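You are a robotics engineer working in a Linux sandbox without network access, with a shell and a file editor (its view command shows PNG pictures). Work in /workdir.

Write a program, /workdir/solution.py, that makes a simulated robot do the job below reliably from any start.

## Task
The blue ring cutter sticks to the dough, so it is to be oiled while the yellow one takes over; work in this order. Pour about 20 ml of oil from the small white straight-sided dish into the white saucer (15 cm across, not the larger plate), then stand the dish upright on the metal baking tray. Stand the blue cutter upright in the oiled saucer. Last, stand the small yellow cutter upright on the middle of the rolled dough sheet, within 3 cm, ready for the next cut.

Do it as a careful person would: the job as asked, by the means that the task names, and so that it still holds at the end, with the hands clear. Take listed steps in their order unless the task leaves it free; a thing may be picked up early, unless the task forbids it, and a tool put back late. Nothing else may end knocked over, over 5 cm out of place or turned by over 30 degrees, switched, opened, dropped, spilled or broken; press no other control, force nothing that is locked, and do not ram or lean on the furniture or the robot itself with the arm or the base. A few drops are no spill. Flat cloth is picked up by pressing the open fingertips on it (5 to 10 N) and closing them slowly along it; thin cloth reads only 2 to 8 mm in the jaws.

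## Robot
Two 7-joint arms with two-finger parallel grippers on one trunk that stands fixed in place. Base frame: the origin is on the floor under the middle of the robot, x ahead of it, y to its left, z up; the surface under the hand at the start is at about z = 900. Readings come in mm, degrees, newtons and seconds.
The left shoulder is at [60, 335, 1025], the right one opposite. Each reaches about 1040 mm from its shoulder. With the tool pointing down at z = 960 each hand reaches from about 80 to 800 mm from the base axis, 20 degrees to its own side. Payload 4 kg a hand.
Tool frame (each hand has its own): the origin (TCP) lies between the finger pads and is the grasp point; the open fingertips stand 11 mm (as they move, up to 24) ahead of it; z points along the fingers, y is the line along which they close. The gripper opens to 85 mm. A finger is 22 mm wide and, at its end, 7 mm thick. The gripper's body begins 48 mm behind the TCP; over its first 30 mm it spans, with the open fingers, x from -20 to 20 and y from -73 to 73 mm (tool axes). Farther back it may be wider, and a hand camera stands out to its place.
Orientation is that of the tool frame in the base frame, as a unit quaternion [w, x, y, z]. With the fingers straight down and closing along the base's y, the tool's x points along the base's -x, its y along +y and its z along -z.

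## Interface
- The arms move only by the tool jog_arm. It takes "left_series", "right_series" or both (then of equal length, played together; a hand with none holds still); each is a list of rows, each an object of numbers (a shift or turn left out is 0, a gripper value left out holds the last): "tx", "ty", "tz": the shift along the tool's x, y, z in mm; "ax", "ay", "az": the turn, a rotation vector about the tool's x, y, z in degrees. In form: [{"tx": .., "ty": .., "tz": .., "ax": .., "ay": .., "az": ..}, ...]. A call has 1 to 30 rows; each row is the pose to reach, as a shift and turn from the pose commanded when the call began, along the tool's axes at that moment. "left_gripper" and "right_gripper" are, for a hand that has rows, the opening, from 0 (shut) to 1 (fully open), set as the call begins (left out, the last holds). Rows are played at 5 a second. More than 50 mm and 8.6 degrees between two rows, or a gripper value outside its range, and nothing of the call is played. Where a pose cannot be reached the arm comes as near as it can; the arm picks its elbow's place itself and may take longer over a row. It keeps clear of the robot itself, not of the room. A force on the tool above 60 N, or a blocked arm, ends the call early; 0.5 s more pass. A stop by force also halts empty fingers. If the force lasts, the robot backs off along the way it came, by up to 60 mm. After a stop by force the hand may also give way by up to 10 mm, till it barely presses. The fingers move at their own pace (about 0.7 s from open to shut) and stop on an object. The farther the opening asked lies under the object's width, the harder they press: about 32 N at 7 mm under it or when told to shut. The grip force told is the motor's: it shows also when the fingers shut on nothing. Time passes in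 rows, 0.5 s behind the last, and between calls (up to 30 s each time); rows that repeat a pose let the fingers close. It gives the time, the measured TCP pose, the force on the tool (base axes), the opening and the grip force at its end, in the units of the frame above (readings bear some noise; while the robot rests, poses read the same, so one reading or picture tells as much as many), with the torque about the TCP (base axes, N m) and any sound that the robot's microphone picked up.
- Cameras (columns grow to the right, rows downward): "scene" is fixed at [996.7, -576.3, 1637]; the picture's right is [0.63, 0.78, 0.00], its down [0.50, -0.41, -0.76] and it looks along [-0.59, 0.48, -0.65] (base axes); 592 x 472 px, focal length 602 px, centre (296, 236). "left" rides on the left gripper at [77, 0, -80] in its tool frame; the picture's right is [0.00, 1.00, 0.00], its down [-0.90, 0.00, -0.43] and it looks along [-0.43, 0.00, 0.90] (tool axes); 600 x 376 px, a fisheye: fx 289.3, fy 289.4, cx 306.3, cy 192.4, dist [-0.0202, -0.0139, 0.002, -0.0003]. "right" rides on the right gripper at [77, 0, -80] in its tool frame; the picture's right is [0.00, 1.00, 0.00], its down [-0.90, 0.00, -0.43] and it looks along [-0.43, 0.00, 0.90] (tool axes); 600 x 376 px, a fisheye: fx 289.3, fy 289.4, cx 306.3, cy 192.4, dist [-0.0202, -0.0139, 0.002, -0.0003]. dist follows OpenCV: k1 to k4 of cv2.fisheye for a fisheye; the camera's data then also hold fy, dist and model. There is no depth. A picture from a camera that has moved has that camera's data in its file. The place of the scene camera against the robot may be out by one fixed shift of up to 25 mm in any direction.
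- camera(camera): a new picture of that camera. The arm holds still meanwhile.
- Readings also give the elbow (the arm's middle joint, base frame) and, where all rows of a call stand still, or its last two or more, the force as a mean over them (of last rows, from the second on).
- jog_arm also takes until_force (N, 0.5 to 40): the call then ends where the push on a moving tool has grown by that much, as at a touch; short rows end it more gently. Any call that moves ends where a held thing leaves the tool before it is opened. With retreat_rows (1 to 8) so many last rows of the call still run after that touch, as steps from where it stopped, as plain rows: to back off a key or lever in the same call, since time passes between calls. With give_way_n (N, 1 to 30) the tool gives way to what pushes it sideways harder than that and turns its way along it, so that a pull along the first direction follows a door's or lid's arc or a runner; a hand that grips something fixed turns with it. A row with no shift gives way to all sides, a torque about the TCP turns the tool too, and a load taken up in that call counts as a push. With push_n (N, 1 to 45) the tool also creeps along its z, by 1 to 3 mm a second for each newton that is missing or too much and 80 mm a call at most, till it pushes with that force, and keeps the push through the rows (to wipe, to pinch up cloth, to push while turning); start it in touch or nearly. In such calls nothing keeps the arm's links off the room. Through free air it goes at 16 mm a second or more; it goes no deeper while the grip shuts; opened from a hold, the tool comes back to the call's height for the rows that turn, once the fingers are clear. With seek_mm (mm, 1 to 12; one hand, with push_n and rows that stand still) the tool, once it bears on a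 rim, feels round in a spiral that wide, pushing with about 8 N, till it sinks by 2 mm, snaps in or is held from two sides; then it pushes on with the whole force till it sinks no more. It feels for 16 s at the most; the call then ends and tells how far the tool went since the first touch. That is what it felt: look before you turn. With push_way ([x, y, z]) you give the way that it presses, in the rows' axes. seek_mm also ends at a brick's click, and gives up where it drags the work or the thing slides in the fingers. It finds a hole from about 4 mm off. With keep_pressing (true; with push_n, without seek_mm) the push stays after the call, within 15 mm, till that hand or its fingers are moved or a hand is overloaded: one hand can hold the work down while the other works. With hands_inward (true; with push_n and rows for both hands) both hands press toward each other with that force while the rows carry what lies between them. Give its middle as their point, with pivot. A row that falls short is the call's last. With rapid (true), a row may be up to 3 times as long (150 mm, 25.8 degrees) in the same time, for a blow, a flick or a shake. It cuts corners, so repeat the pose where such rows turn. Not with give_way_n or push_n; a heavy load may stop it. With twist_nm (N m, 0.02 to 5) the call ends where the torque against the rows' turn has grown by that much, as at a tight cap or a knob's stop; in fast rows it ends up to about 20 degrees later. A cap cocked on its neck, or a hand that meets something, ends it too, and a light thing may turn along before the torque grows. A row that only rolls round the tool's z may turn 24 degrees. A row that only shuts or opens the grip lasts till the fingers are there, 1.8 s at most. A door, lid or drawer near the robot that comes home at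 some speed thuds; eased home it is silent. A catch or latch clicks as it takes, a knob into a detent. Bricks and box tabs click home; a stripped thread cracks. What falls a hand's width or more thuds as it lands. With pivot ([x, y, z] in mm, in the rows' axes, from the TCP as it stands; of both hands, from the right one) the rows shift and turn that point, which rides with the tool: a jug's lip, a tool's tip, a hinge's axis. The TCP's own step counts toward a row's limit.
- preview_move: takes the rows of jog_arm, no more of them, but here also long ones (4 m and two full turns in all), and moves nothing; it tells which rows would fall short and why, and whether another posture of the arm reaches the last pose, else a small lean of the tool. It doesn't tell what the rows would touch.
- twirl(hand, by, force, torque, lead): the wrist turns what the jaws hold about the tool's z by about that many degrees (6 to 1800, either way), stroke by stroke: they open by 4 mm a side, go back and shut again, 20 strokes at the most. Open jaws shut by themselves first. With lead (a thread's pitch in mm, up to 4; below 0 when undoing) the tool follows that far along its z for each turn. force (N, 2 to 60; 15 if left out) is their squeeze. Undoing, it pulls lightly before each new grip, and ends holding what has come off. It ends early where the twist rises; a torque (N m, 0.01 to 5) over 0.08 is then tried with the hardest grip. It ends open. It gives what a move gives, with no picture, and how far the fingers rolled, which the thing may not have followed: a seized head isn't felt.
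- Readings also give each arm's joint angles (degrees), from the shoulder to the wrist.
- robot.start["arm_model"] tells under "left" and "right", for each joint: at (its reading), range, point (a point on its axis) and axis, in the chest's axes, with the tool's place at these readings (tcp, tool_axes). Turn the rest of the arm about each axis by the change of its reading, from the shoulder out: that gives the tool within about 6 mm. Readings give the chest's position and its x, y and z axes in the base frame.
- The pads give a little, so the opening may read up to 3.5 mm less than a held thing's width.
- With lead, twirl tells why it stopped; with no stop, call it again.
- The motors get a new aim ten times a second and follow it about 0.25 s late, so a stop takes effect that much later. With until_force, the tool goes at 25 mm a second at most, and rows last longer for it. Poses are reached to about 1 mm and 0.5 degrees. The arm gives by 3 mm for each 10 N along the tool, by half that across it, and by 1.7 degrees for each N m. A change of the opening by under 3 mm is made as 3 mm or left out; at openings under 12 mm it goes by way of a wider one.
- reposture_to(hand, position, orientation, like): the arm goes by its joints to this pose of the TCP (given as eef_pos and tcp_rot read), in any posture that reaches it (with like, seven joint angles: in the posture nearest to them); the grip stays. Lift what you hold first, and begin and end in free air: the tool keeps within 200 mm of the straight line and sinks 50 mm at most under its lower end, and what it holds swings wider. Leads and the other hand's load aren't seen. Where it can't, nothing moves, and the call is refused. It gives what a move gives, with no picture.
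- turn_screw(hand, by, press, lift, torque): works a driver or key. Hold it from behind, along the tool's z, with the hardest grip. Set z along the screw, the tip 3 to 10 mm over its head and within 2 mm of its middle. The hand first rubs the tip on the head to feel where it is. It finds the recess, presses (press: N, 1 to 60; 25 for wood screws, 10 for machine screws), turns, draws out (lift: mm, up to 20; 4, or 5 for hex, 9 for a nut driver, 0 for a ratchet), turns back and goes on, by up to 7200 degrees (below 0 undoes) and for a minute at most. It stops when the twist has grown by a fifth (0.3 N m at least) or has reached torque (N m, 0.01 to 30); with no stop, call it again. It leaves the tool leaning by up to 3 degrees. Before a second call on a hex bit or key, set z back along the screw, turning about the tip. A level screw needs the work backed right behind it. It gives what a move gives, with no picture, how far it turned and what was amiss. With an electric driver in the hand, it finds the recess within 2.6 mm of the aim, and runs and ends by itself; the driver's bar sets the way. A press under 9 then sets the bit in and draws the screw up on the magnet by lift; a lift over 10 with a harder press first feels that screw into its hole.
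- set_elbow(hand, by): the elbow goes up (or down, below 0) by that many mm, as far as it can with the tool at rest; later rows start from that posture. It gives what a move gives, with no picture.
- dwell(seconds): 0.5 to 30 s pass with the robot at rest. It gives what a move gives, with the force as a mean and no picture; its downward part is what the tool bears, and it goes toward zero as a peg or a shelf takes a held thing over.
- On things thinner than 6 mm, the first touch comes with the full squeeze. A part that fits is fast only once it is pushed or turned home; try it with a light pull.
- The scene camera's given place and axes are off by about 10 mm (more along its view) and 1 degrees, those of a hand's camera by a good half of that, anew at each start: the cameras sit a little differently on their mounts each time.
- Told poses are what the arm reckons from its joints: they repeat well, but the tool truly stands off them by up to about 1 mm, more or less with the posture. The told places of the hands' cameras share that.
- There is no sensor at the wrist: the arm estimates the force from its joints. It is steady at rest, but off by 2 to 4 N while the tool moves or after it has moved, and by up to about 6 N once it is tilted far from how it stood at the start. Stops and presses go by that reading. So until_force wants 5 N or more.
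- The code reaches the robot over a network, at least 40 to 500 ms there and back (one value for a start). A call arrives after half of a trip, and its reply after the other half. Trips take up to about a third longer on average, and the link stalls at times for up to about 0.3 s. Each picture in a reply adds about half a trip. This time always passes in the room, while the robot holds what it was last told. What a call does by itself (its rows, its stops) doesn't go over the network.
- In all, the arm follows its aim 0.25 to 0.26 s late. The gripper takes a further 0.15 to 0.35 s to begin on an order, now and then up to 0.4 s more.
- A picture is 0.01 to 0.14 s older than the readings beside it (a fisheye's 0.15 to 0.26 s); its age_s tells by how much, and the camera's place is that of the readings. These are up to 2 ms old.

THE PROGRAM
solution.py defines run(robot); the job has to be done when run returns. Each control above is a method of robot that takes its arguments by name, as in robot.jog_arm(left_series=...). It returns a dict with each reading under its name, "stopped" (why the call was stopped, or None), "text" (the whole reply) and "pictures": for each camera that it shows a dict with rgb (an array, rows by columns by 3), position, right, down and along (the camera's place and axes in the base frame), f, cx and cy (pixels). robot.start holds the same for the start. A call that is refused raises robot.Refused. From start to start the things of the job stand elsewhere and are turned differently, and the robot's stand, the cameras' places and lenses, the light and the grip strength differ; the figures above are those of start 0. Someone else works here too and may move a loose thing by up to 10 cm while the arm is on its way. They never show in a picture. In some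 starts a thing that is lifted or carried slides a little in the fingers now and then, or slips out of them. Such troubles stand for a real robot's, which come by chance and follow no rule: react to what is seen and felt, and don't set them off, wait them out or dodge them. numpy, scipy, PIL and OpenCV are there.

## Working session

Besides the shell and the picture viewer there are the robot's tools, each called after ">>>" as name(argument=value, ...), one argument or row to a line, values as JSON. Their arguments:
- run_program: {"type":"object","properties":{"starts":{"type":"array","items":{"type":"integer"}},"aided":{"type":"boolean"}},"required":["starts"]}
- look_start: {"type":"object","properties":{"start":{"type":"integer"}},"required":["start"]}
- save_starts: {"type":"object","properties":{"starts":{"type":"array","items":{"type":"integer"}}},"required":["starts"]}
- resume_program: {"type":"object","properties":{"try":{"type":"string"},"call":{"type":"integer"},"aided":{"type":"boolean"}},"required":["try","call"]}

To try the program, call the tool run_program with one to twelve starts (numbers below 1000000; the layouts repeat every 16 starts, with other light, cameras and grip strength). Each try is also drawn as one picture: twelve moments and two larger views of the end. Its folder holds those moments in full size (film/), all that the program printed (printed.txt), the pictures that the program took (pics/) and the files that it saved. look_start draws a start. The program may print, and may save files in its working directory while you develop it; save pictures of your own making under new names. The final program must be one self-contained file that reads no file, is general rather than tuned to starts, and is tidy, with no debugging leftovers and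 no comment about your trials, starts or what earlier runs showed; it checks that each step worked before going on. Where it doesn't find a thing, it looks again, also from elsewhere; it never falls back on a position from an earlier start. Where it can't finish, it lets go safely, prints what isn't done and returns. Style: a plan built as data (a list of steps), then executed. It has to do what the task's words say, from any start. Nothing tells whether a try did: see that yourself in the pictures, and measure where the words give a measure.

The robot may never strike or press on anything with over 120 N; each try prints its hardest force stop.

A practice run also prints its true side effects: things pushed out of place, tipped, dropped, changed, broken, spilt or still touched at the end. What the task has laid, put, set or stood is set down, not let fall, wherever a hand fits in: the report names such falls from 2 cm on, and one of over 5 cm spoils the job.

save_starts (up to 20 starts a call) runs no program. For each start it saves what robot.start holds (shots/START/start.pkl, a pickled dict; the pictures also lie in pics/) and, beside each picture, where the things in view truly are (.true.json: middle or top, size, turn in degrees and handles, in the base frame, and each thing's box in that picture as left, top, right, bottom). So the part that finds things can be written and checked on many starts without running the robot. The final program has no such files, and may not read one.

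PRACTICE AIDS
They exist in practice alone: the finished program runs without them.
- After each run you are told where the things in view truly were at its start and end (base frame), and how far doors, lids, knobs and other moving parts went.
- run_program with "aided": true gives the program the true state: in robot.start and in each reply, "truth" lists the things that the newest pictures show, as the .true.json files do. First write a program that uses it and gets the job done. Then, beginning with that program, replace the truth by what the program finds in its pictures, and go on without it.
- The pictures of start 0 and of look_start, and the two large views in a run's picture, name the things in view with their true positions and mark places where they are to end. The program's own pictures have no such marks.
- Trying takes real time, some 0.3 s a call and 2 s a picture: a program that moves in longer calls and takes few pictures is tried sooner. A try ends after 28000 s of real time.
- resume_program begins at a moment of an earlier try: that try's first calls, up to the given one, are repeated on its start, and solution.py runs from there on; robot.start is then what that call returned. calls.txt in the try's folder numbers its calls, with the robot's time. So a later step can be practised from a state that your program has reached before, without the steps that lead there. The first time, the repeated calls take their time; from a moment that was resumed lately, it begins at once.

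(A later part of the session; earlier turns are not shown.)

```bash
cd /workdir && cat src/d_job.py
```

```text
# ------------------------------------------------------------------------------ planning

@dataclass(frozen=True)
class Hold:
    """How a thing is taken and carried."""
    contact: tuple          # the point between the pads, in the thing's frame
    depth: float            # how far that point lies ahead of the TCP
    roll: float
    leans: tuple
    opening: float          # of the fingers as they come and go
    width: float            # what the fingers read when they hold it
    carry: float            # how high over the table its foot is carried

    def grip(self, lean):
        return aimed(self.contact, 0, lean, self.roll) @ Pose(self.depth * UP)


CUTTER_LEANS = (-32, -15, 0, 10, 20, 30, 40, 60, 70, 100, 130)  # steep ones are for a fallen cutter
HOLDS = {
    DISH: Hold((0, 42, 43.5), 0, -3.7, (0, 15, 30), opening=27, width=6.5, carry=45),
    BLUE: Hold((0, 0, 17), 12, 0, CUTTER_LEANS, opening=83, width=59, carry=30),
    YELLOW: Hold((0, 0, 17), 13, 0, CUTTER_LEANS, opening=70, width=45, carry=30),
}

STEEPEST = 82.0             # the dish is never tilted farther
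LOOKOUTS = (430, -80), (670, -100), (450, -430), (430, 270)     # together they show the worktop


def aloft(thing, pose):
    """A thing's pose at the height at which it is carried."""
    dip = thing.radius * np.sin(np.radians(pose.tilt))
    return pose.at_height(TABLE + HOLDS[thing].carry + 1.4 * dip)


def pouring(saucer, yaw, tilt):
    """The dish's pose with its lip over the saucer's middle and its foot clear of the saucer."""
    R = turn(z=yaw) @ turn(x=tilt)
    lowest = TABLE + np.interp(tilt, (0, 40), (HOLDS[DISH].carry, SAUCER.height + 7))
    return Pose([*saucer[:2], lowest + DISH_LIP[2] * R[2, 2]] - R @ DISH_LIP, R)


def ranked_yaws(arm, grip, poses_at, hindrance=lambda hand: 0.0):
    """(merit, yaw) pairs for a load that is to take some poses at one yaw, the best first."""
    bearing = arm.bearing(poses_at(0)[0].p)
    options = []
    for twist in range(-150, 151, 10):
        hands = [pose @ grip for pose in poses_at(bearing + twist)]
        merit = min(22, *map(arm.ease, hands)) - 0.03 * abs(twist) - hindrance(hands[0])
        options.append((merit, bearing + twist))
    return sorted(options, key=lambda option: 0.02 * abs(wrap(option[1] - arm.pose.yaw)) - option[0])


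def within_tray(tray, p, margin):
    return bool((np.abs(tray.local(p)[:2]) < TRAY_HALF - margin).all())


def distance_to_line(point, a, b):
    a, b, point = a[:2], b[:2], point[:2]
    share = np.clip((point - a) @ (b - a) / max((b - a) @ (b - a), 1e-9), 0, 1)
    return apart(point, a + share * (b - a))


def detour(start, end, obstacles):
    """The places to pass, none or one, on a short way round some (middle, radius) obstacles."""
    def cost(vias):
        legs = list(zip([start, *vias], [*vias, end]))
        intrusion = sum(max(0, min(radius, apart(middle, start), apart(middle, end))
                            - min(distance_to_line(middle, a, b) for a, b in legs))
                        for middle, radius in obstacles)
        return sum(apart(a, b) for a, b in legs) + 30 * len(vias) + 12 * intrusion

    aside = unit(np.cross(UP, end - start))
    vias = [start + share * (end - start) + offset * aside
            for share in (0.1, 0.3, 0.5, 0.7, 0.9) for offset in range(-150, 151, 25)]
    return min([[]] + [[via] for via in vias if via[0] > min(start[0], end[0]) - 10], key=cost)


# ----------------------------------------------------------------------------------- job

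class Job:
    """What is known of the room, and the actions and checks that the plan is made of."""

    def __init__(self, robot):
        self.robot = robot
        self.arms = [Arm(robot, "left"), Arm(robot, "right")]
        self.where = {}                 # the last known pose of each thing
        self.scene_mount = None         # the scene camera's error, once measured
        self.homes = {}                 # where each thing stood before it was taken
        self.oil_at_first = None
        self.oil_poured = 0.0

    # finding things

    def level_under(self, p):
        """The height at which a thing at this place would stand."""
        if SAUCER in self.where and apart(p, self.where[SAUCER].p) < 45:
            return TABLE + SAUCER_FLOOR
        if TRAY in self.where and within_tray(self.where[TRAY], p, 30):
            return TABLE + TRAY.top
        if DOUGH in self.where and apart(p, self.where[DOUGH].p) < 120:
            return TABLE + DOUGH.top
        return TABLE

    def footing(self, p):
        return np.array([*p[:2], self.level_under(p)])

    def find(self, view, thing, near, reach, spread=(12, 12, 4, 2, 2)):
        """The fit of a thing within reach of a place, or None. A hand camera also tries askew."""
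        if isinstance(thing, Flat):
            return (find_tray if thing is TRAY else find_dough)(view, near, reach)
        level = TABLE if thing is SAUCER else self.level_under(near)
        found = None
        if thing is DISH and level == TABLE + TRAY.top:
            found = find_upright(view, DISH_ON_METAL, near, reach, level, spread)
        found = found or find_upright(view, thing, near, reach, level, spread)
        support = found.support if found else 0
        if view.fisheye is not None and thing in HOLDS and support < 0.88:
            askew = (thing is not DISH and find_lying(view, thing, near, reach, level)
                     or find_tilted(view, thing, near, reach, level))
            if askew and askew.support > support + 0.05:
                return askew
        return found

    def scene(self):
        return View(self.robot.camera(camera="scene")["pictures"]["scene"])

    def survey(self, view=None):
        """Take from the scene camera the places of things that are new or have clearly moved."""
        view = view or self.scene()
        rough = self.scene_mount is None
        view = view if rough else view.remounted(self.scene_mount)
        for thing in (SAUCER, TRAY, DOUGH, DISH, BLUE, YELLOW):
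            known = self.where.get(thing)
            if any(arm.load is thing for arm in self.arms) or (thing is DOUGH and known):
                continue
            near, reach = WORKSPACE if known is None else (known.p, 170)
            found = self.find(view, thing, near, reach, (30, 30, 30 if rough else 6, 0, 0))
            if found and (known is None or apart(found.pose.p, known.p) > 30):
                self.where[thing] = found.pose

    def sight(self, view, thing, reach=130):
        """Look for a thing where it was last. Gives how far off it is, or None if it is not seen."""
        known = self.where[thing].p
        found = self.find(view, thing, known, reach)
        if found is None:
            return None
        self.where[thing] = found.pose
        return apart(found.pose.p, known)

    def nearest_arm(self, p):
        return min(self.arms, key=lambda arm: apart(arm.shoulder, p))

    def engage(self, arm):
        """Get the other arm out of the way."""
        for other in self.arms:
            if other is not arm:
                other.park()

    def search(self, thing):
        """Find a thing that is not where it was: by the scene camera, then from above."""
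        last = self.where.pop(thing, None)
        for arm in self.arms:
            arm.park()
        self.survey()
        spots = [known.p for known in (self.where.get(thing), last) if known]
        spots += [np.array([x, y, TABLE]) for x, y in LOOKOUTS]
        for spot in spots:
            arm = self.nearest_arm(spot)
            self.engage(arm)
            found = self.find(arm.face(spot, 300), thing, spot, 300, (15, 15, 7, 2, 2))
            if found:
                self.where[thing] = found.pose
                return
        self.where.pop(thing, None)
        raise Trouble(f"the {thing.name} is nowhere to be seen")

    def known(self, thing):
        if thing not in self.where:
            self.search(thing)
        return self.where[thing]

    def inspect(self, thing, arm=None):
        """Measure a thing's pose with a hand camera from right above it. Gives the picture."""
        for _ in range(3):
            arm = arm or self.nearest_arm(self.known(thing).p)
            self.ready(arm)
            view = arm.face(self.known(thing).p + 15 * UP, 200 if isinstance(thing, Round) else 300)
            moved = self.sight(view, thing)
            if moved is None:
                self.search(thing)
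            elif moved < 40:
                return view
        raise Trouble(f"the {thing.name} cannot be seen clearly")

    def ready(self, arm):
        """Make an arm the working one, measuring its camera's mount the first time."""
        self.engage(arm)
        for _ in range(3):
            if arm.mount is not None:
                return
            self.calibrate(arm)
        if arm.mount is None:
            raise Trouble(f"the {arm.side} camera's pictures of the saucer do not agree")

    def calibrate(self, arm):
        """Fit the hand camera's mount to the saucer's rim as seen from several sides."""
        spot = self.known(SAUCER).p
        self.engage(arm)
        found = self.find(arm.face(spot, 260), SAUCER, spot, 160, (20, 20, 8, 0, 0))
        if found is None or abs(found.pose.p[2] - TABLE) > 25:
            return self.search(SAUCER)
        guess = found.pose.at_height(TABLE)
        target = guess.p + SAUCER.height * UP
        options = arm.viewpoints(target, 185) + arm.viewpoints(target, 215)
        chosen = [arm.hand]
        for _ in range(3):
            chosen.append(max(options, key=lambda a: min(a.gap_to(b)[1] for b in chosen) - 0.4 * a.tilt
                              + min(arm.ease(a), 25)))
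        views = []
        for hand in sorted(chosen, key=lambda a: wrap(a.yaw - arm.bearing(a.p)) * -arm.mirror * np.sign(arm.joints[6])):
            arm.travel(hand)
            views.append(arm.look())
        joint = fit(views, SAUCER, guess, (15, 15, 0, 0, 0), (14, 7, 4, 2, 2), (5, 5, 7, 0.6, 0.6, 0.6))
        self.where[SAUCER] = joint.pose
        if joint.support > 0.75:
            arm.mount = joint.mount

    def align_scene_camera(self):
        """Shift the scene camera so that it sees the saucer where a hand camera did."""
        for arm in self.arms:
            arm.park()
        view = self.scene()
        saucer = self.where[SAUCER].p
        found = self.find(view, SAUCER, saucer, 130, (30, 30, 30, 0, 0))
        if found:
            self.scene_mount = np.r_[(saucer - found.pose.p) @ view.pose.R, 0, 0, 0]
            self.where = {SAUCER: self.where[SAUCER]}
        self.survey(view)

    # choosing arm and grip

    def neighbours(self, *but):
        return [(thing, pose.p) for thing, pose in self.where.items()
                if isinstance(thing, Round) and thing not in but]

    def crowding(self, thing, hand):
        """How much the hand at a pose is hindered by what lies under it and by other things."""
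        hold = HOLDS[thing]
        points = hand.place(hand_points(hold.opening, hold.width))
        total = 3 * max(0, self.level_under(hand.p) + 2 - points[:, 2].min())
        for other, p in self.neighbours(thing):
            if apart(hand.p, p) > other.radius:
                across = other.radius + 18 - np.linalg.norm(points[:, :2] - p[:2], axis=1)
                below = p[2] + other.height + 8 - points[:, 2]
                total += 0.5 * max(0, np.minimum(across, 3 * below).max())
        return total + 40 * max(0, abs(hand.R[2, 1]) - 0.1)

    def best_yaw(self, arm, thing, grip, pose):
        """A thing's pose turned about its axis to suit taking or leaving it, with its merit."""
        merit, yaw = ranked_yaws(arm, grip, lambda yaw: [pose.at_yaw(yaw).raised(by) for by in (0, 70)],
                                 lambda hand: self.crowding(thing, hand))[0]
        return merit, pose.at_yaw(yaw)

    def resting(self, thing):
        """A thing's pose as last seen, set straight on its ground if it is nearly so."""
        seen = self.known(thing)
        if seen.tilt > UPRIGHT:
            return seen
        footing = self.footing(seen.p)
        return Pose(footing if abs(seen.p[2] - footing[2]) < 5 else seen.p)

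    def pouring_way(self, yaw):
        return [pouring(self.known(SAUCER).p, yaw, tilt) for tilt in (0, 30, 55, STEEPEST)]

    def pouring_yaws(self, arm, grip):
        return ranked_yaws(arm, grip, self.pouring_way)

    def berth(self, arm, thing, grip, base):
        """The best pose in which to leave a thing on its base, with its merit."""
        middle = self.known(base)
        spots = [middle.p]
        if base is TRAY:
            spots = [middle.place([x, y, 0]) for x in range(-90, 91, 45) for y in (-35, 0, 35)]
        options = []
        for spot in spots:
            merit, pose = self.best_yaw(arm, thing, grip, Pose(self.footing(spot)))
            options.append((merit - 0.04 * apart(spot, middle.p), pose))
        return max(options, key=lambda option: option[0])

    def choose(self, thing, base, pour):
        """The arm, grip and yaw with which a thing is best taken for all that is to follow."""
        resting = self.resting(thing)
        options = []
        for arm, lean in itertools.product(self.arms, HOLDS[thing].leans):
            grip = HOLDS[thing].grip(lean)
            taking, pose = self.best_yaw(arm, thing, grip, resting)
            leaving = self.berth(arm, thing, grip, base)[0]
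            needed = min(taking, self.pouring_yaws(arm, grip)[0][0] if pour else leaving)
            if resting.tilt > UPRIGHT:
                needed = max(needed, min(taking, -1))
            liking = (min(needed, max(leaving, 0)) + 3 * (arm.mount is not None)
                      - (0.5 if thing is DISH else 0.12) * abs(lean)
                      - 0.02 * max(0, arm.mirror * resting.p[1] - 150))
            options.append(((needed > 0, needed > -5, liking), arm, grip, pose.yaw))
        (_, feasible, _), arm, grip, yaw = max(options, key=lambda option: option[0])
        if not feasible:
            raise Trouble(f"no arm can take the {thing.name} where it has to go")
        return arm, grip, yaw

    # handling things

    def holder(self, thing):
        return next((arm for arm in self.arms if arm.load is thing), None)

    def approach(self, thing, base, pour):
        """Bring a hand over a thing. Gives the arm, its grip and the thing's pose to suit."""
        self.survey()
        for _ in range(5):
            fallen = thing is not DISH and self.known(thing).tilt > UPRIGHT
            if fallen:
                self.inspect(thing)
            arm, grip, yaw = self.choose(thing, base, pour)
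            planned = self.resting(thing).at_yaw(yaw)
            self.ready(arm)
            arm.travel((planned @ grip).at_height(CLEAR + 5), HOLDS[thing].opening)
            if not fallen and self.sight(arm.look(), thing) is None:
                self.search(thing)
                continue
            pose = self.resting(thing).at_yaw(yaw)
            distance, angle = planned.gap_to(pose)
            if distance < 25 and angle < UPRIGHT:
                return arm, grip, pose
        raise Trouble(f"the {thing.name} cannot be seen clearly")

    def take(self, thing, base, pour=False):
        """Pick a thing up, unless it is in hand, and give the arm that holds it."""
        if self.holder(thing):
            return self.holder(thing)
        hold = HOLDS[thing]
        arm, grip, pose = self.approach(thing, base, pour)
        arm.move((pose @ grip).at_height(arm.hand.p[2]), LOADED)
        if arm.move(pose @ grip, GENTLE, guard=9):
            raise Trouble(f"the fingers met something on their way to the {thing.name}")
        if pose.tilt < 45:
            moved = self.sight(arm.look(), thing, 20)
            if moved is None or moved > 6:
                raise Trouble(f"the {thing.name} is not between the fingers")
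        arm.set_fingers(0)
        if abs(arm.opening - hold.width) > 5:
            arm.set_fingers(hold.opening)
            raise Trouble(f"the fingers did not close on the {thing.name}")
        arm.load, arm.grip = thing, pose.inverse() @ arm.hand
        if pose.tilt <= UPRIGHT or thing not in self.homes:
            self.homes[thing] = pose.p
        self.check_grip(arm)
        arm.move(aloft(thing, pose), GENTLE)
        self.check_grip(arm)
        return arm

    def check_grip(self, arm):
        """Measure how the load sits in the fingers. Gives the picture."""
        view = arm.look()
        found = fit_held(view, arm.load, arm.hand, arm.grip)
        if found.support > 0.5:
            distance, angle = arm.pose.gap_to(found.pose)
            if distance > 2.5 or angle > 3 or arm.load is DISH:
                arm.grip = found.pose.inverse() @ arm.hand
        self.where[arm.load] = arm.pose
        return view

    def carry(self, arm, goal):
        """Carry the load to above a pose, low over the table and round the other things."""
        thing, goal = arm.load, aloft(arm.load, goal)
        obstacles = [(p, other.radius + thing.radius + 20) for other, p in self.neighbours(thing)]
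        for via in detour(arm.pose.p, goal.p, obstacles):
            passing = aloft(thing, Pose(via, arm.way(goal)(0.5).R))
            if arm.ease(passing @ arm.grip) > 5:
                arm.move(passing, LOADED)
        arm.move(goal, LOADED)

    def bring_over(self, arm, base, aim):
        """Carry the load to the pose that aim gives, again if its base is then seen elsewhere."""
        for _ in range(4):
            merit, goal = aim()
            if merit < -5:
                raise Trouble(f"the {base.name} is out of the {arm.side} arm's reach")
            self.carry(arm, goal)
            view = arm.past_load(self.check_grip(arm))
            if base is DOUGH:
                return goal
            moved = self.sight(view, base)
            if moved is None:
                self.survey()
            elif moved < 3 or base is TRAY and within_tray(self.where[TRAY], goal.p, 80):
                return goal
        raise Trouble(f"the {base.name} cannot be seen under the {arm.load.name}")

    def set_down(self, arm, stand):
        """Lower the load till it stands and let go. On dough it is not pressed at all."""
        level = stand.p[2]
        for height, pace, guard in ((14, GENTLE, 9), (5, (2.5, 2), 6), (-4, (1, 1), 5)):
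            if level == TABLE + DOUGH.top:
                fingertips = arm.grip.place(hand_points(round(arm.opening)))[:, 2].min()
                height = max(height, 2, 1.5 - fingertips)
            touched = arm.move(stand.at_height(level + height), pace, guard=guard)
            self.check_grip(arm)
            if touched:
                break
        if arm.pose.p[2] > level + 12:
            raise Trouble(f"the {arm.load.name} did not come down on its base")
        self.where[arm.load] = stand
        arm.let_go()

    def put_back(self, arm):
        """Stand the load where it first stood. A fallen cutter that this grip cannot right
        is laid there crosswise, where another grip can."""
        thing = arm.load
        if thing is DISH and arm.pose.tilt > 15:
            self.tilt_dish(arm, arm.pose.yaw, 0, 3)
        arm.move(aloft(thing, arm.pose), GENTLE)
        footing = self.footing(self.homes[thing])
        merit, home = self.best_yaw(arm, thing, arm.grip, Pose(footing))
        if merit < -5 and arm.pose.tilt > 60:
            home = max((thing.lying(footing, arm.bearing(footing) + twist) for twist in (-80, -60, 60, 80)),
                       key=lambda pose: arm.ease(pose @ arm.grip))
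        self.carry(arm, home)
        self.set_down(arm, home)

    def recover(self):
        """After trouble: empty the hands and get them clear."""
        for arm in self.arms:
            if arm.load:
                arm.read(self.robot.dwell(seconds=0.5))
                if arm.holds():
                    self.put_back(arm)
                else:
                    self.where[arm.load] = Pose(self.footing(arm.pose.p))
                    arm.let_go()
            if arm.hand.p[2] < CLEAR - 5:
                arm.move(arm.hand.at_height(CLEAR + 5), LOADED)

    def withdraw(self):
        """Stand anything still held on what lies under it, and move both hands away."""
        for arm in self.arms:
            if arm.holds():
                self.set_down(arm, aimed(self.footing(arm.pose.p), arm.pose.yaw))
            arm.park()

    # pouring

    def tilt_dish(self, arm, yaw, tilt, rate, wait=0.0):
        """Turn the dish about its lip at so many degrees a row, then wait."""
        start = max(turn_vector(turn(z=-yaw) @ arm.pose.R)[0], 0)
        if tilt > start and np.linalg.norm(arm.grip.p - HOLDS[DISH].contact) > 10:
            raise Trouble("the dish has slid too far in the fingers to be tilted")
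        tilts = np.linspace(start, tilt, int(abs(tilt - start) / rate) + 2)
        first, *poses = [pouring(self.where[SAUCER].p, yaw, a) for a in tilts]
        if max(arm.pose.gap_to(first)) > 2.5:
            arm.move(first, GENTLE)
        for k in range(0, len(poses), 28):
            arm.follow(poses[k:k + 28])
        if wait:
            self.robot.dwell(seconds=wait)

    def oil_in_dish(self, arm, yaw):
        """Gauge the oil at several tilts short of pouring."""
        readings = []
        for tilt in range(22, 58, 7):
            if readings and oil_kept(tilt) < 1.2 * np.median(readings):
                break
            self.tilt_dish(arm, yaw, tilt, 2.5, 1.0)
            readings += filter(None, [gauge_oil(self.check_grip(arm), arm.pose)])
        if not readings:
            raise Trouble("the oil in the dish cannot be seen")
        return float(np.median(readings))

    def oil_in_saucer(self, arm):
        """Gauge the pool once it has come to rest. None if it does not show."""
        last = None
        for _ in range(4):
            pool = gauge_pool(arm.past_load(self.check_grip(arm)), self.where[SAUCER].p)
            if pool and last and abs(pool - last) < 0.8:
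                return pool
            last = pool
            self.robot.dwell(seconds=1.5)
        return None

    # the plan's actions and their checks

    def look_round(self):
        for arm in self.arms:
            arm.park()
        self.survey()
        self.ready(self.choose(DISH, TRAY, pour=True)[0])
        self.align_scene_camera()

    def pour(self, amount):
        """Pour in helpings, each sized by what the pool in the saucer still lacks."""
        arm = self.take(DISH, TRAY, pour=True)

        def aim():
            for ease, yaw in self.pouring_yaws(arm, arm.grip)[:8]:
                if arm.reaches(self.pouring_way(yaw)):
                    return ease, pouring(self.where[SAUCER].p, yaw, 0)
            raise Trouble(f"the {arm.side} arm cannot tilt the dish over the saucer")

        yaw = self.bring_over(arm, SAUCER, aim).yaw
        in_dish = self.oil_in_dish(arm, yaw)
        if self.oil_at_first is None:
            self.oil_at_first = in_dish
        else:
            self.oil_poured = self.oil_in_saucer(arm) or max(self.oil_at_first - in_dish, 0)
        for _ in range(4):
            lacking = amount - self.oil_poured
            if lacking < 1 or in_dish <= oil_kept(STEEPEST):
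                break
            rest = max(in_dish - min(lacking, 0.75 * amount), oil_kept(STEEPEST))
            tilt = brentq(lambda a: oil_kept(a) - rest, 1, 90)
            onset = brentq(lambda a: oil_kept(a) - in_dish, 1, 90)
            moved = self.sight(arm.past_load(self.check_grip(arm)), SAUCER)
            if moved is None or moved > 12:
                raise Trouble("the saucer is no longer under the dish")
            self.tilt_dish(arm, yaw, onset - 4, 2.5)
            self.tilt_dish(arm, yaw, tilt, 0.8, 3.0)
            self.tilt_dish(arm, yaw, min(tilt - 12, 46), 2.5, 1.5)
            self.oil_poured = self.oil_in_saucer(arm) or self.oil_poured + in_dish - rest
            in_dish = rest
        self.tilt_dish(arm, yaw, 0, 3)

    def poured(self, amount):
        print(f"the saucer holds {self.oil_poured:.1f} ml of oil")
        return self.oil_poured > 0.85 * amount

    def stand(self, thing, base):
        if base is DOUGH and not self.holder(thing):
            self.inspect(DOUGH)
        arm = self.take(thing, base)
        self.set_down(arm, self.bring_over(arm, base, lambda: self.berth(arm, thing, arm.grip, base)))

    def is_placed(self, thing, base):
        """Whether a thing was last seen upright in its place."""
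        pose, below = self.known(thing), self.known(base)
        if base is TRAY:
            return pose.tilt <= UPRIGHT and within_tray(below, pose.p, thing.radius + 15)
        return pose.tilt <= UPRIGHT and apart(pose.p, below.p) < (15 if base is DOUGH else 8)

    def stands(self, thing, base):
        arm = min(self.arms, key=lambda arm: apart(arm.hand.p, self.where[thing].p))
        if self.sight(self.inspect(base, arm), thing, 60) is None:
            self.inspect(thing, arm)
        pose = self.where[thing]
        print(f"the {thing.name} stands {apart(pose.p, self.where[base].p):.0f} mm from the"
              f" {base.name}'s middle, tilted by {pose.tilt:.0f} degrees")
        return self.is_placed(thing, base)

    def look_over(self, *placings):
        """With the hands away, see that nothing has been moved since; put it right if it has."""
        self.withdraw()
        self.survey()
        for thing, base in placings:
            if not self.is_placed(thing, base) and not self.stands(thing, base):
                self.stand(thing, base)
                if not self.stands(thing, base):
                    raise Trouble(f"the {thing.name} is not in its place")


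@dataclass(frozen=True)
class Step:
    text: str
    action: callable
    check: callable = None
    arguments: tuple = ()


PLAN = [
    Step("find the things", Job.look_round),
    Step("pour 20 ml of oil into the saucer", Job.pour, Job.poured, (20.0,)),
    Step("stand the dish on the baking tray", Job.stand, Job.stands, (DISH, TRAY)),
    Step("stand the blue cutter in the saucer", Job.stand, Job.stands, (BLUE, SAUCER)),
    Step("stand the yellow cutter on the middle of the dough", Job.stand, Job.stands, (YELLOW, DOUGH)),
    Step("see that all stands in its place", Job.look_over,
         arguments=((DISH, TRAY), (BLUE, SAUCER), (YELLOW, DOUGH))),
]
ATTEMPTS = 5


def attempt(robot, action, *arguments):
    """Run an action; on trouble say what it was and give None."""
    try:
        result = action(*arguments)
        return True if result is None else result
    except (Trouble, robot.Refused) as trouble:
        print(trouble)
        return None


def perform(job, step):
    """Do a step till its check passes. False if it never does."""
    for _ in range(ATTEMPTS):
        if attempt(job.robot, step.action, job, *step.arguments) and (
                step.check is None or attempt(job.robot, step.check, job, *step.arguments)):
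            return True
        attempt(job.robot, job.recover)
    return False


def run(robot):
    job = Job(robot)
    remaining = list(PLAN)
    while remaining and perform(job, remaining[0]):
        remaining.pop(0)
    attempt(robot, job.withdraw)
    for step in remaining:
        print("not done:", step.text)
```

```bash
cd /workdir && cat dev/debug.py dev/exp_lay.py dev/exp_yellow.py dev/sub.py dev/lib.py dev/t_scene.py dev/t_feas.py dev/t_find.py dev/t_lying.py; ls; ls runs | tail -30
```

```text
# ---- development wrapper (not part of the final program)
import pickle, time, functools, traceback
LOG=[]; NAMES={SAUCER:'saucer',DISH:'oil dish',BLUE:'round dough cutter',YELLOW:'small dough cutter',TRAY:'baking tray',DOUGH:'dough sheet'}
TR={}; DBG=open('debug.txt','w'); CLK=[0]; NPIC=[0]
def dbg(*a): print('%6.1f p%d'%(CLK[0],NPIC[0]),*a,file=DBG,flush=True)
class Abort(BaseException): pass
LIMIT=[520,3]; NTROUBLE=[0]
class Proxy:
    def __init__(s,r): s._r=r; s.start=r.start; s.Refused=r.Refused; s.note('start',{},r.start)
    def note(s,n,k,rep):
        for x in rep.get('truth',[]) or []:
            if x['name'] in NAMES.values(): TR[x['name']]=x
        CLK[0]=rep.get('clock',CLK[0])
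        if n=='camera':
            NPIC[0]+=1; a=[a for a in JOB[0].arms if a.side==k['camera']]
            a=a[0] if a else None
            LOG.append(dict(n=NPIC[0],cam=k['camera'],pic=rep['pictures'][k['camera']],truth=dict(TR),clock=CLK[0],scene_mount=JOB[0].scene_mount,where={t.name:(p.p,p.R) for t,p in JOB[0].where.items()},
                arm=a and dict(hand=(a.hand.p,a.hand.R),grip=(a.grip.p,a.grip.R),load=a.load and a.load.name,opening=a.opening,mount=a.mount),stack=[f.name for f in traceback.extract_stack()][-9:-3]))
        if rep.get('stopped'): dbg('   stop:',rep['stopped'][:110],[np.round(rep[h+'_ft_force'],1).tolist() for h in('left','right') if h+'_series' in k])
        if 'thud' in rep.get('text','') or 'sound' in rep.get('text',''): dbg('   SOUND',[l for l in rep['text'].split('\n') if 'thud' in l or 'sound' in l])
    def __getattr__(s,n):
        def f(**k):
            if CLK[0]>LIMIT[0] or NTROUBLE[0]>LIMIT[1]: raise Abort()
            rep=getattr(s._r,n)(**k); s.note(n,k,rep); return rep
        return f
def terr(thing,pose):
    t=TR.get(NAMES[thing])
    if not t: return ''
    if isinstance(thing,Flat): return 'err %s'%np.round(pose.p[:2]-t['centre'][:2],1)
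    return 'err %s tilt %.1f/%s'%(np.round(pose.place([0,0,thing.height/2+.3])-t['centre'],1),pose.tilt,t.get('tilt'))
def hook(o,n,after):
    g=o[n] if isinstance(o,dict) else getattr(o,n)
    @functools.wraps(g)
    def f(*a,**k):
        r=g(*a,**k); after(r,*a,**k); return r
    o.__setitem__(n,f) if isinstance(o,dict) else setattr(o,n,f)
hook(Job,'find',lambda r,s,v,t,*a,**k: dbg('find',t.name,'scene' if v.fisheye is None else 'hand','NONE' if r is None else '%s sup %.2f seen %.2f %s'%(np.round(r.pose.p),r.support,r.seen,terr(t,r.pose))) if v.fisheye is not None or r is None or VERB else 0)
VERB=False
def _fit(r,views,t,g,sp,*a,**k):
    c=traceback.extract_stack()[-3].name
    if c=='calibrate': dbg('calib sup %.2f'%r.support,np.round(r.mount,2),terr(t,r.pose))
hook(globals(),'fit',_fit)
def _held(r,v,t,hand,grip):
    g=hand@grip.inverse(); dbg('inhand',t.name,'sup %.2f seen %.2f'%(r.support,r.seen),'d',np.round(g.local(r.pose.p),1),np.round(turn_vector(g.R.T@r.pose.R)[:2],1),terr(t,r.pose))
hook(globals(),'fit_held',_held)
hook(globals(),'gauge_oil',lambda r,v,d: dbg('   gauge tilt %.1f'%d.tilt,r and round(r,1),'kept %.1f'%oil_kept(d.tilt)))
hook(globals(),'gauge_pool',lambda r,v,d: dbg('   pool',r and round(r,1),r and 'r %.2f'%np.interp(r,*POOL_VOLUME[::-1])))
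hook(Job,'tilt_dish',lambda r,s,a,y,t,rate,*w: rate<1 and dbg('   poured at %.1f'%a.pose.tilt))
hook(Arm,'reaches',lambda r,a,p: r or dbg('   preview short'))
hook(Job,'choose',lambda r,s,t,*a,**k: dbg('choose',t.name,r[0].side,'lean %.0f'%-turn_vector(r[1].R)[1],'yaw-b %.0f'%wrap(r[2]-r[0].bearing(s.where[t].p))))
hook(Arm,'set_fingers',lambda r,a,o: dbg('fingers',o,'->',a.opening,'z %.1f'%a.hand.p[2],'q',np.round(a.joints)))
hook(Arm,'untwist',lambda r,a,g: dbg('UNTWIST',a.side,np.round(a.joints)))
hook(Job,'carry',lambda r,s,a,g: dbg('carried to',np.round(g.p),'yaw-b %.0f'%wrap(g.yaw-a.bearing(g.p)),'ease %.0f'%a.ease(a.hand),'q',np.round(a.joints)))
hook(Job,'search',lambda r,s,t: dbg('SEARCHED',t.name))
JOB=[None]; hook(Job,'__init__',lambda r,s,*a: JOB.__setitem__(0,s))
_print=print
def print(*a,**k):
    _print(*a,**k)
    if 'file' not in k: dbg('PRINT',*a); NTROUBLE[0]+=isinstance(a[0],Exception)
_run=run
def run(robot):
    t0=time.time()
    try: _run(Proxy(robot))
    except Abort: _print('ABORTED (practice limit)')
    finally:
        dbg('real %.0f s'%(time.time()-t0))
        for e in LOG: e['pic']={**e['pic'],'rgb':cv2.imencode('.png',np.asarray(e['pic']['rgb']))[1]}
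        pickle.dump(LOG,open('log.pkl','wb'))


# ---- experiment: lay the cutters on their sides, prop the dish on a rim, then let the job cope
import zlib
LIMIT[:]=[900,5]
def forced(job,thing,base,leans):
    old=HOLDS[thing]; HOLDS[thing]=replace(old,leans=leans)
    try: return job.take(thing,base)
    finally: HOLDS[thing]=old
def x_lay(job,thing,base):
    start,end=job.known(thing).p,job.known(base).p
    while True:
        spot=job.footing(start+RNG.uniform(0,1)*(end-start)+RNG.normal(0,25,3))
        if all(apart(spot,p)>o.radius+thing.radius+12 for o,p in job.neighbours(thing)): break
    heading=RNG.choice([np.degrees(np.arctan2(*(end-start)[1::-1]))+RNG.normal(0,25),RNG.uniform(0,360)])
    goal=thing.lying(spot,heading); dbg('EXP lay',thing.name,np.round(spot),'heading %.0f'%wrap(heading))
    arm=forced(job,thing,base,(60,))
    m,pose=job.best_yaw(arm,thing,arm.grip,goal)
    if m<0:
        f=job.footing(job.homes[thing])
        _,pose=max((job.best_yaw(arm,thing,arm.grip,thing.lying(f,arm.bearing(f)+t)) for t in (-100,-80,80,100)),key=lambda o:o[0])
        job.carry(arm,pose); job.set_down(arm,pose)
        _,l=max((job.best_yaw(arm,thing,HOLDS[thing].grip(l),goal)[0]-0.05*abs(l),l) for l in (100,130,-90))
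        arm=forced(job,thing,base,(l,))
        m,pose=job.best_yaw(arm,thing,arm.grip,goal)
        if m<-3: pose=thing.lying(spot,arm.bearing(spot)); dbg('EXP heading changed to bearing')
    job.carry(arm,pose); job.set_down(arm,pose)
    job.where[thing]=Pose(job.footing(spot+RNG.normal(0,15,3))); dbg('EXP laid')
def x_prop(job):
    arm=job.take(DISH,TRAY); tray=job.known(TRAY)
    rims=[tray.place([x,s*(TRAY_HALF[1]+RNG.choice([-22,18])),0]) for x in range(-150,151,30) for s in (-1,1)]+[tray.place([s*(TRAY_HALF[0]+RNG.choice([-22,18])),y,0]) for y in range(-90,91,30) for s in (-1,1)]
    rims=[p for p in rims if apart(p,job.known(SAUCER).p)>140]
    p=min(rims,key=lambda p:apart(p,arm.pose.p)); dbg('EXP prop dish',np.round(p),np.round(tray.local(p)))
    _,pose=job.best_yaw(arm,DISH,arm.grip,Pose([*p[:2],TABLE+18]))
    job.carry(arm,pose); job.set_down(arm,pose); job.where[DISH]=Pose(job.footing(p)); dbg('EXP propped')
_run2=run
def run(robot):
    global RNG
    RNG=np.random.default_rng(zlib.crc32(np.asarray(robot.start['pictures']['scene']['rgb']).tobytes()))
    def once(f):
        def g(job,*a):
            if attempt(job.robot,f,job,*a) is None: attempt(job.robot,job.recover)
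        return g
    PLAN[:]=[PLAN[0],Step('x',once(x_prop)),PLAN[2],Step('x',once(x_lay),None,(BLUE,SAUCER)),PLAN[3],Step('x',once(x_lay),None,(YELLOW,DOUGH)),PLAN[4],PLAN[5]]
    _run2(robot)

PLAN[:]=[PLAN[0],PLAN[4]]; LIMIT[:]=[600,4]
def sub(p,*pairs):
    p='/workdir/'+p; s=open(p).read()
    for a,b in pairs:
        if isinstance(a,tuple):
            i=s.index(a[0]); j=s.index(a[1],i) if a[1] else len(s); s=s[:i]+b+s[j:]
        else:
            assert s.count(a)==1,(a,s.count(a)); s=s.replace(a,b)
    open(p,'w').write(s)
import pickle,sys,glob,os
sys.path.insert(0,'/workdir/dev')
from tile import tile
exec(''.join(open(f'/workdir/src/{n}.py').read() for n in ('a_base','b_vision','c_arm','d_job')))
NAMES={SAUCER:'saucer',DISH:'oil dish',BLUE:'round dough cutter',YELLOW:'small dough cutter',TRAY:'baking tray',DOUGH:'dough sheet'}
BY={t.name:t for t in NAMES}
def log(run):
    L=pickle.load(open(f'/workdir/runs/{run}/log.pkl','rb'))
    for e in L: e['pic']['rgb']=cv2.imdecode(e['pic']['rgb'],1)
    return {e['n']:e for e in L}
def view(e,mount=None,hide=True):
    v=View(e['pic']); a=e['arm']
    if a is None: return v if e.get('scene_mount') is None else v.remounted(e['scene_mount'])
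    m=a['mount'] if mount is None else mount
    if m is not None: v=v.remounted(m)
    return v.hiding(*map(Pose(*a['hand']).place,gripper_bodies(a['opening']))) if hide else v
def held(e): return Pose(*e['arm']['hand'])@Pose(*e['arm']['grip']).inverse()
def tpose(e,t):
    x=e['truth'][NAMES[t]]
    return Pose([*x['centre'][:2],x['foot_top_z'][0]]) if isinstance(t,Round) else aimed([*x['centre'][:2],TABLE],x.get('yaw',0))
def draw(e,v=None):
    im=e['pic']['rgb'][...,::-1].copy(); v=v or view(e); m=~np.isfinite(v.rgb[...,0])
    cv2.drawContours(im,cv2.findContours(m.astype(np.uint8),cv2.RETR_LIST,cv2.CHAIN_APPROX_NONE)[0],-1,(255,0,255),1); return im
def dots(im,v,pts,c=(0,255,0)):
    for q in v.project(np.reshape(pts,(-1,3))): cv2.circle(im,tuple(np.clip(q,-9999,9999).round().astype(int).tolist()),0,c,-1)
    return im
if __name__=='__main__':
    run,cols,sc=sys.argv[1],int(sys.argv[2]),float(sys.argv[3]); L=log(run); ns=[]
    for a in sys.argv[4:]: ns+=list(range(int(a.split('-')[0]),int(a.split('-')[-1])+1))
    tile([draw(L[n]) for n in ns],cols,'/tmp/t.png',sc,[f"{n} {' '.join(L[n]['stack'][-4:])}" for n in ns])
import sys,pickle,json,time
exec(open('/workdir/src/a_base.py').read()+open('/workdir/src/b_vision.py').read())
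import glob,os
NAMES={SAUCER:'saucer',DISH:'oil dish',BLUE:'round dough cutter',YELLOW:'small dough cutter',TRAY:'baking tray',DOUGH:'dough sheet'}
for s in (list(map(int,sys.argv[1:])) or sorted(map(int,os.listdir('/workdir/shots')))):
    st=pickle.load(open(f'/workdir/shots/{s}/start.pkl','rb')); T={}
    for x in json.load(open(f'/workdir/shots/{s}/pics/000_scene.true.json'))['things']: T.setdefault(x['name'],x)
    v=View(st['pictures']['scene']); o=[]; t0=time.time()
    for th in (SAUCER,DISH,BLUE,YELLOW):
        f=find_upright(v,th,*WORKSPACE,TABLE+4,(30,30,30,0,0))
        o.append('%s %s'%(th.name[:4],'NONE' if f is None else '%.2f %s'%(f.support,np.round(f.pose.p-[*T[NAMES[th]]['centre'][:2],T[NAMES[th]]['foot_top_z'][0]]).astype(int))))
    f=find_tray(v,*WORKSPACE); sc,p=(f.support,f.pose) if f else (0,Pose()); o.append('tray %.2f %s %d'%(sc,np.round(p.p-T['baking tray']['centre'])[:2].astype(int),wrap(2*(p.yaw-T['baking tray']['yaw']))/2))
    d=find_dough(v,*WORKSPACE); o.append('dough NONE' if d is None else 'dough %.2f %s'%(d.support,np.round(d.pose.p-T['dough sheet']['centre'])[:2].astype(int)))
    print(s,' | '.join(o),'%.1fs'%(time.time()-t0))
import sys,time; sys.path.insert(0,'/workdir/dev')
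from lib import *
class R:
    start=pickle.load(open('/workdir/shots/0/start.pkl','rb'))
job=Job(R()); thing=YELLOW
for a in job.arms: a.mount=np.zeros(6)
for dx in (700,830):
  for x,y in [(330,-150),(330,-450),(450,-250),(516,-274),(600,-200),(600,-500),(700,-150),(800,-150)]:
    o=[]
    if x>dx: continue
    for h in range(0,360,30):
        job.where={DOUGH:Pose([dx,-150,TABLE])}
        job.where[thing]=thing.lying(job.footing([x,y]),h)
        for a in job.arms: a.read(R.start); a.grip=Pose()
        try: a,g,yaw=job.choose(thing,DOUGH,False)
        except Trouble: o.append('   NONE    '); continue
        p=job.where[thing].at_yaw(yaw); a.grip=g; a.hand=aloft(thing,p)@g; a.joints=a.posture(a.hand)
        lean=-turn_vector(g.R)[1]
        m,goal=job.berth(a,thing,g,DOUGH); tag=' '
        if m<-5:
            f=job.footing([450,-400]); m,goal=job.best_yaw(a,thing,g,Pose(f)); tag='h'
            if m<-5: goal=max((thing.lying(f,a.bearing(f)+t) for t in (-80,-60,60,80)),key=lambda q:a.ease(q@g)); tag='L'
        w=a.way(aloft(thing,goal)); hs=[w(s)@g for s in np.linspace(0,1,15)]
        e=min(map(a.ease,hs)); low=min(min(h_.place(hand_points(45))[:,2].min(),(h_@g.inverse()).place(circles(thing.outline,24))[...,2].min()) for h_ in hs)-TABLE
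        o.append('%s%s%-3.0f%3.0f/%-2.0f'%(tag,a.side[0],lean,e,low))
    print((x,y),' '.join(o),flush=True)
# regression: every round thing that lies in a hand picture, searched from a guess 20 mm off; and searched where it is not
import sys,time; sys.path.insert(0,'/workdir/dev')
from lib import *
job=Job.__new__(Job); res={}; neg=0
for run in sys.argv[1:]:
    L=log(run)
    for n,e in L.items():
        if not e['arm'] or e['arm']['mount'] is None: continue
        st=e['stack']
        if 'check_grip' in st: continue
        job.where={t:tpose(e,t) for t in (SAUCER,TRAY,DOUGH) if NAMES[t] in e['truth']}
        v=view(e)
        for t in (SAUCER,DISH,BLUE,YELLOW):
            if NAMES[t] not in e['truth']: continue
            x=e['truth'][NAMES[t]]; c=np.array(x['centre'],float); p=Pose(c-t.middle)
            rim=v.sample(v.rgb,p.place(circles([(t.radius,t.height)],36)))
            if apart(v.pose.p,c)>420 and 'face' in st and t is not SAUCER:
                f=job.find(v,t,np.r_[v.pose.p[:2],TABLE],300); neg+=1
                if f and apart(f.pose.p,c)>40: print(run,n,t.name,'FALSE',np.round(f.pose.p),round(f.support,2),round(f.seen,2),round(f.pose.tilt),flush=True)
            if np.isfinite(rim[...,0]).mean()<0.7 or apart(v.pose.p,p.p)>200: continue
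            f=job.find(v,t,p.p+[14,14,0],130)
            d=None if f is None else f.pose.place(t.middle)-c
            res.setdefault(t.name,[]).append(99 if f is None else np.hypot(*d[:2]))
            if f is None or np.hypot(*d[:2])>6 or abs(f.pose.tilt-x['tilt'])>4.5: print(run,n,t.name,st[-2:],x['tilt'],'NONE' if f is None else (np.round(d,1).tolist(),round(float(f.support),2),round(f.pose.tilt,1)),flush=True)
for k,a in res.items(): print(k,len(a),'missed',sum(x==99 for x in a),'median',np.round(np.median(a),1),'p90',np.round(np.percentile(a,90),1))
print('negatives',neg)
import sys,time; sys.path.insert(0,'/workdir/dev')
import lib; from lib import *
job=Job.__new__(Job); ims=[]; labs=[]
for run in sys.argv[1:]:
  for n,e in log(run).items():
    if not e['arm'] or e['arm']['mount'] is None or e['arm']['load'] or 'inspect' not in e['stack']: continue
    for t in (BLUE,YELLOW):
        x=e['truth'].get(NAMES[t])
        if not x or not 60<x['tilt']<130: continue
        v=view(e); c=np.array(x['centre'],float)
        if apart(v.pose.p,c)>90 or np.linalg.norm(v.pose.p-c)>240: continue
        job.where={BY[k]:Pose(*p) for k,p in e['where'].items() if k in BY}
        t0=time.time(); f=job.find(v,t,c+[10,-10,0],130)
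        print(run,n,t.name[:4],'NONE' if f is None else 'err %s tilt %.0f/%d'%(np.round(f.pose.place(t.middle)-c),f.pose.tilt,x['tilt']),'%.1fs'%(time.time()-t0),getattr(lib,'DEBUG',[0])[-1:],flush=True)
        q=v.project(c).round().astype(int); h=60
        im=cv2.resize(cv2.copyMakeBorder(e['pic']['rgb'][...,::-1],h,h,h,h,0)[q[1]:q[1]+2*h,q[0]:q[0]+2*h],None,fx=1.5,fy=1.5)
        if f:
            a,b=((v.project(f.pose.place([[0,0,0],[0,0,52]]))-q+h)*1.5).round().astype(int).tolist(); cv2.arrowedLine(im,a,b,(255,0,255),1)
        ims.append(im); labs.append(f"{run[1:3]}_{run[9:]} {n}")
tile(ims,8,'/tmp/t.png',1,labs)
__pycache__
dev
final.py
mk.sh
mont.py
pics
runs
shots
solution.py
src
src_016
start0
summ.py
016_start13
016_start14
016_start15
016_start17
016_start21
016_start22
016_start23
016_start24
016_start25
016_start26
016_start34
017_start21
018_start36
018_start37
018_start38
018_start39
018_start40
018_start41
018_start42
018_start43
019_start44
019_start45
019_start46
019_start47
019_start48
019_start49
019_start50
019_start51
019_start52
019_start54
```

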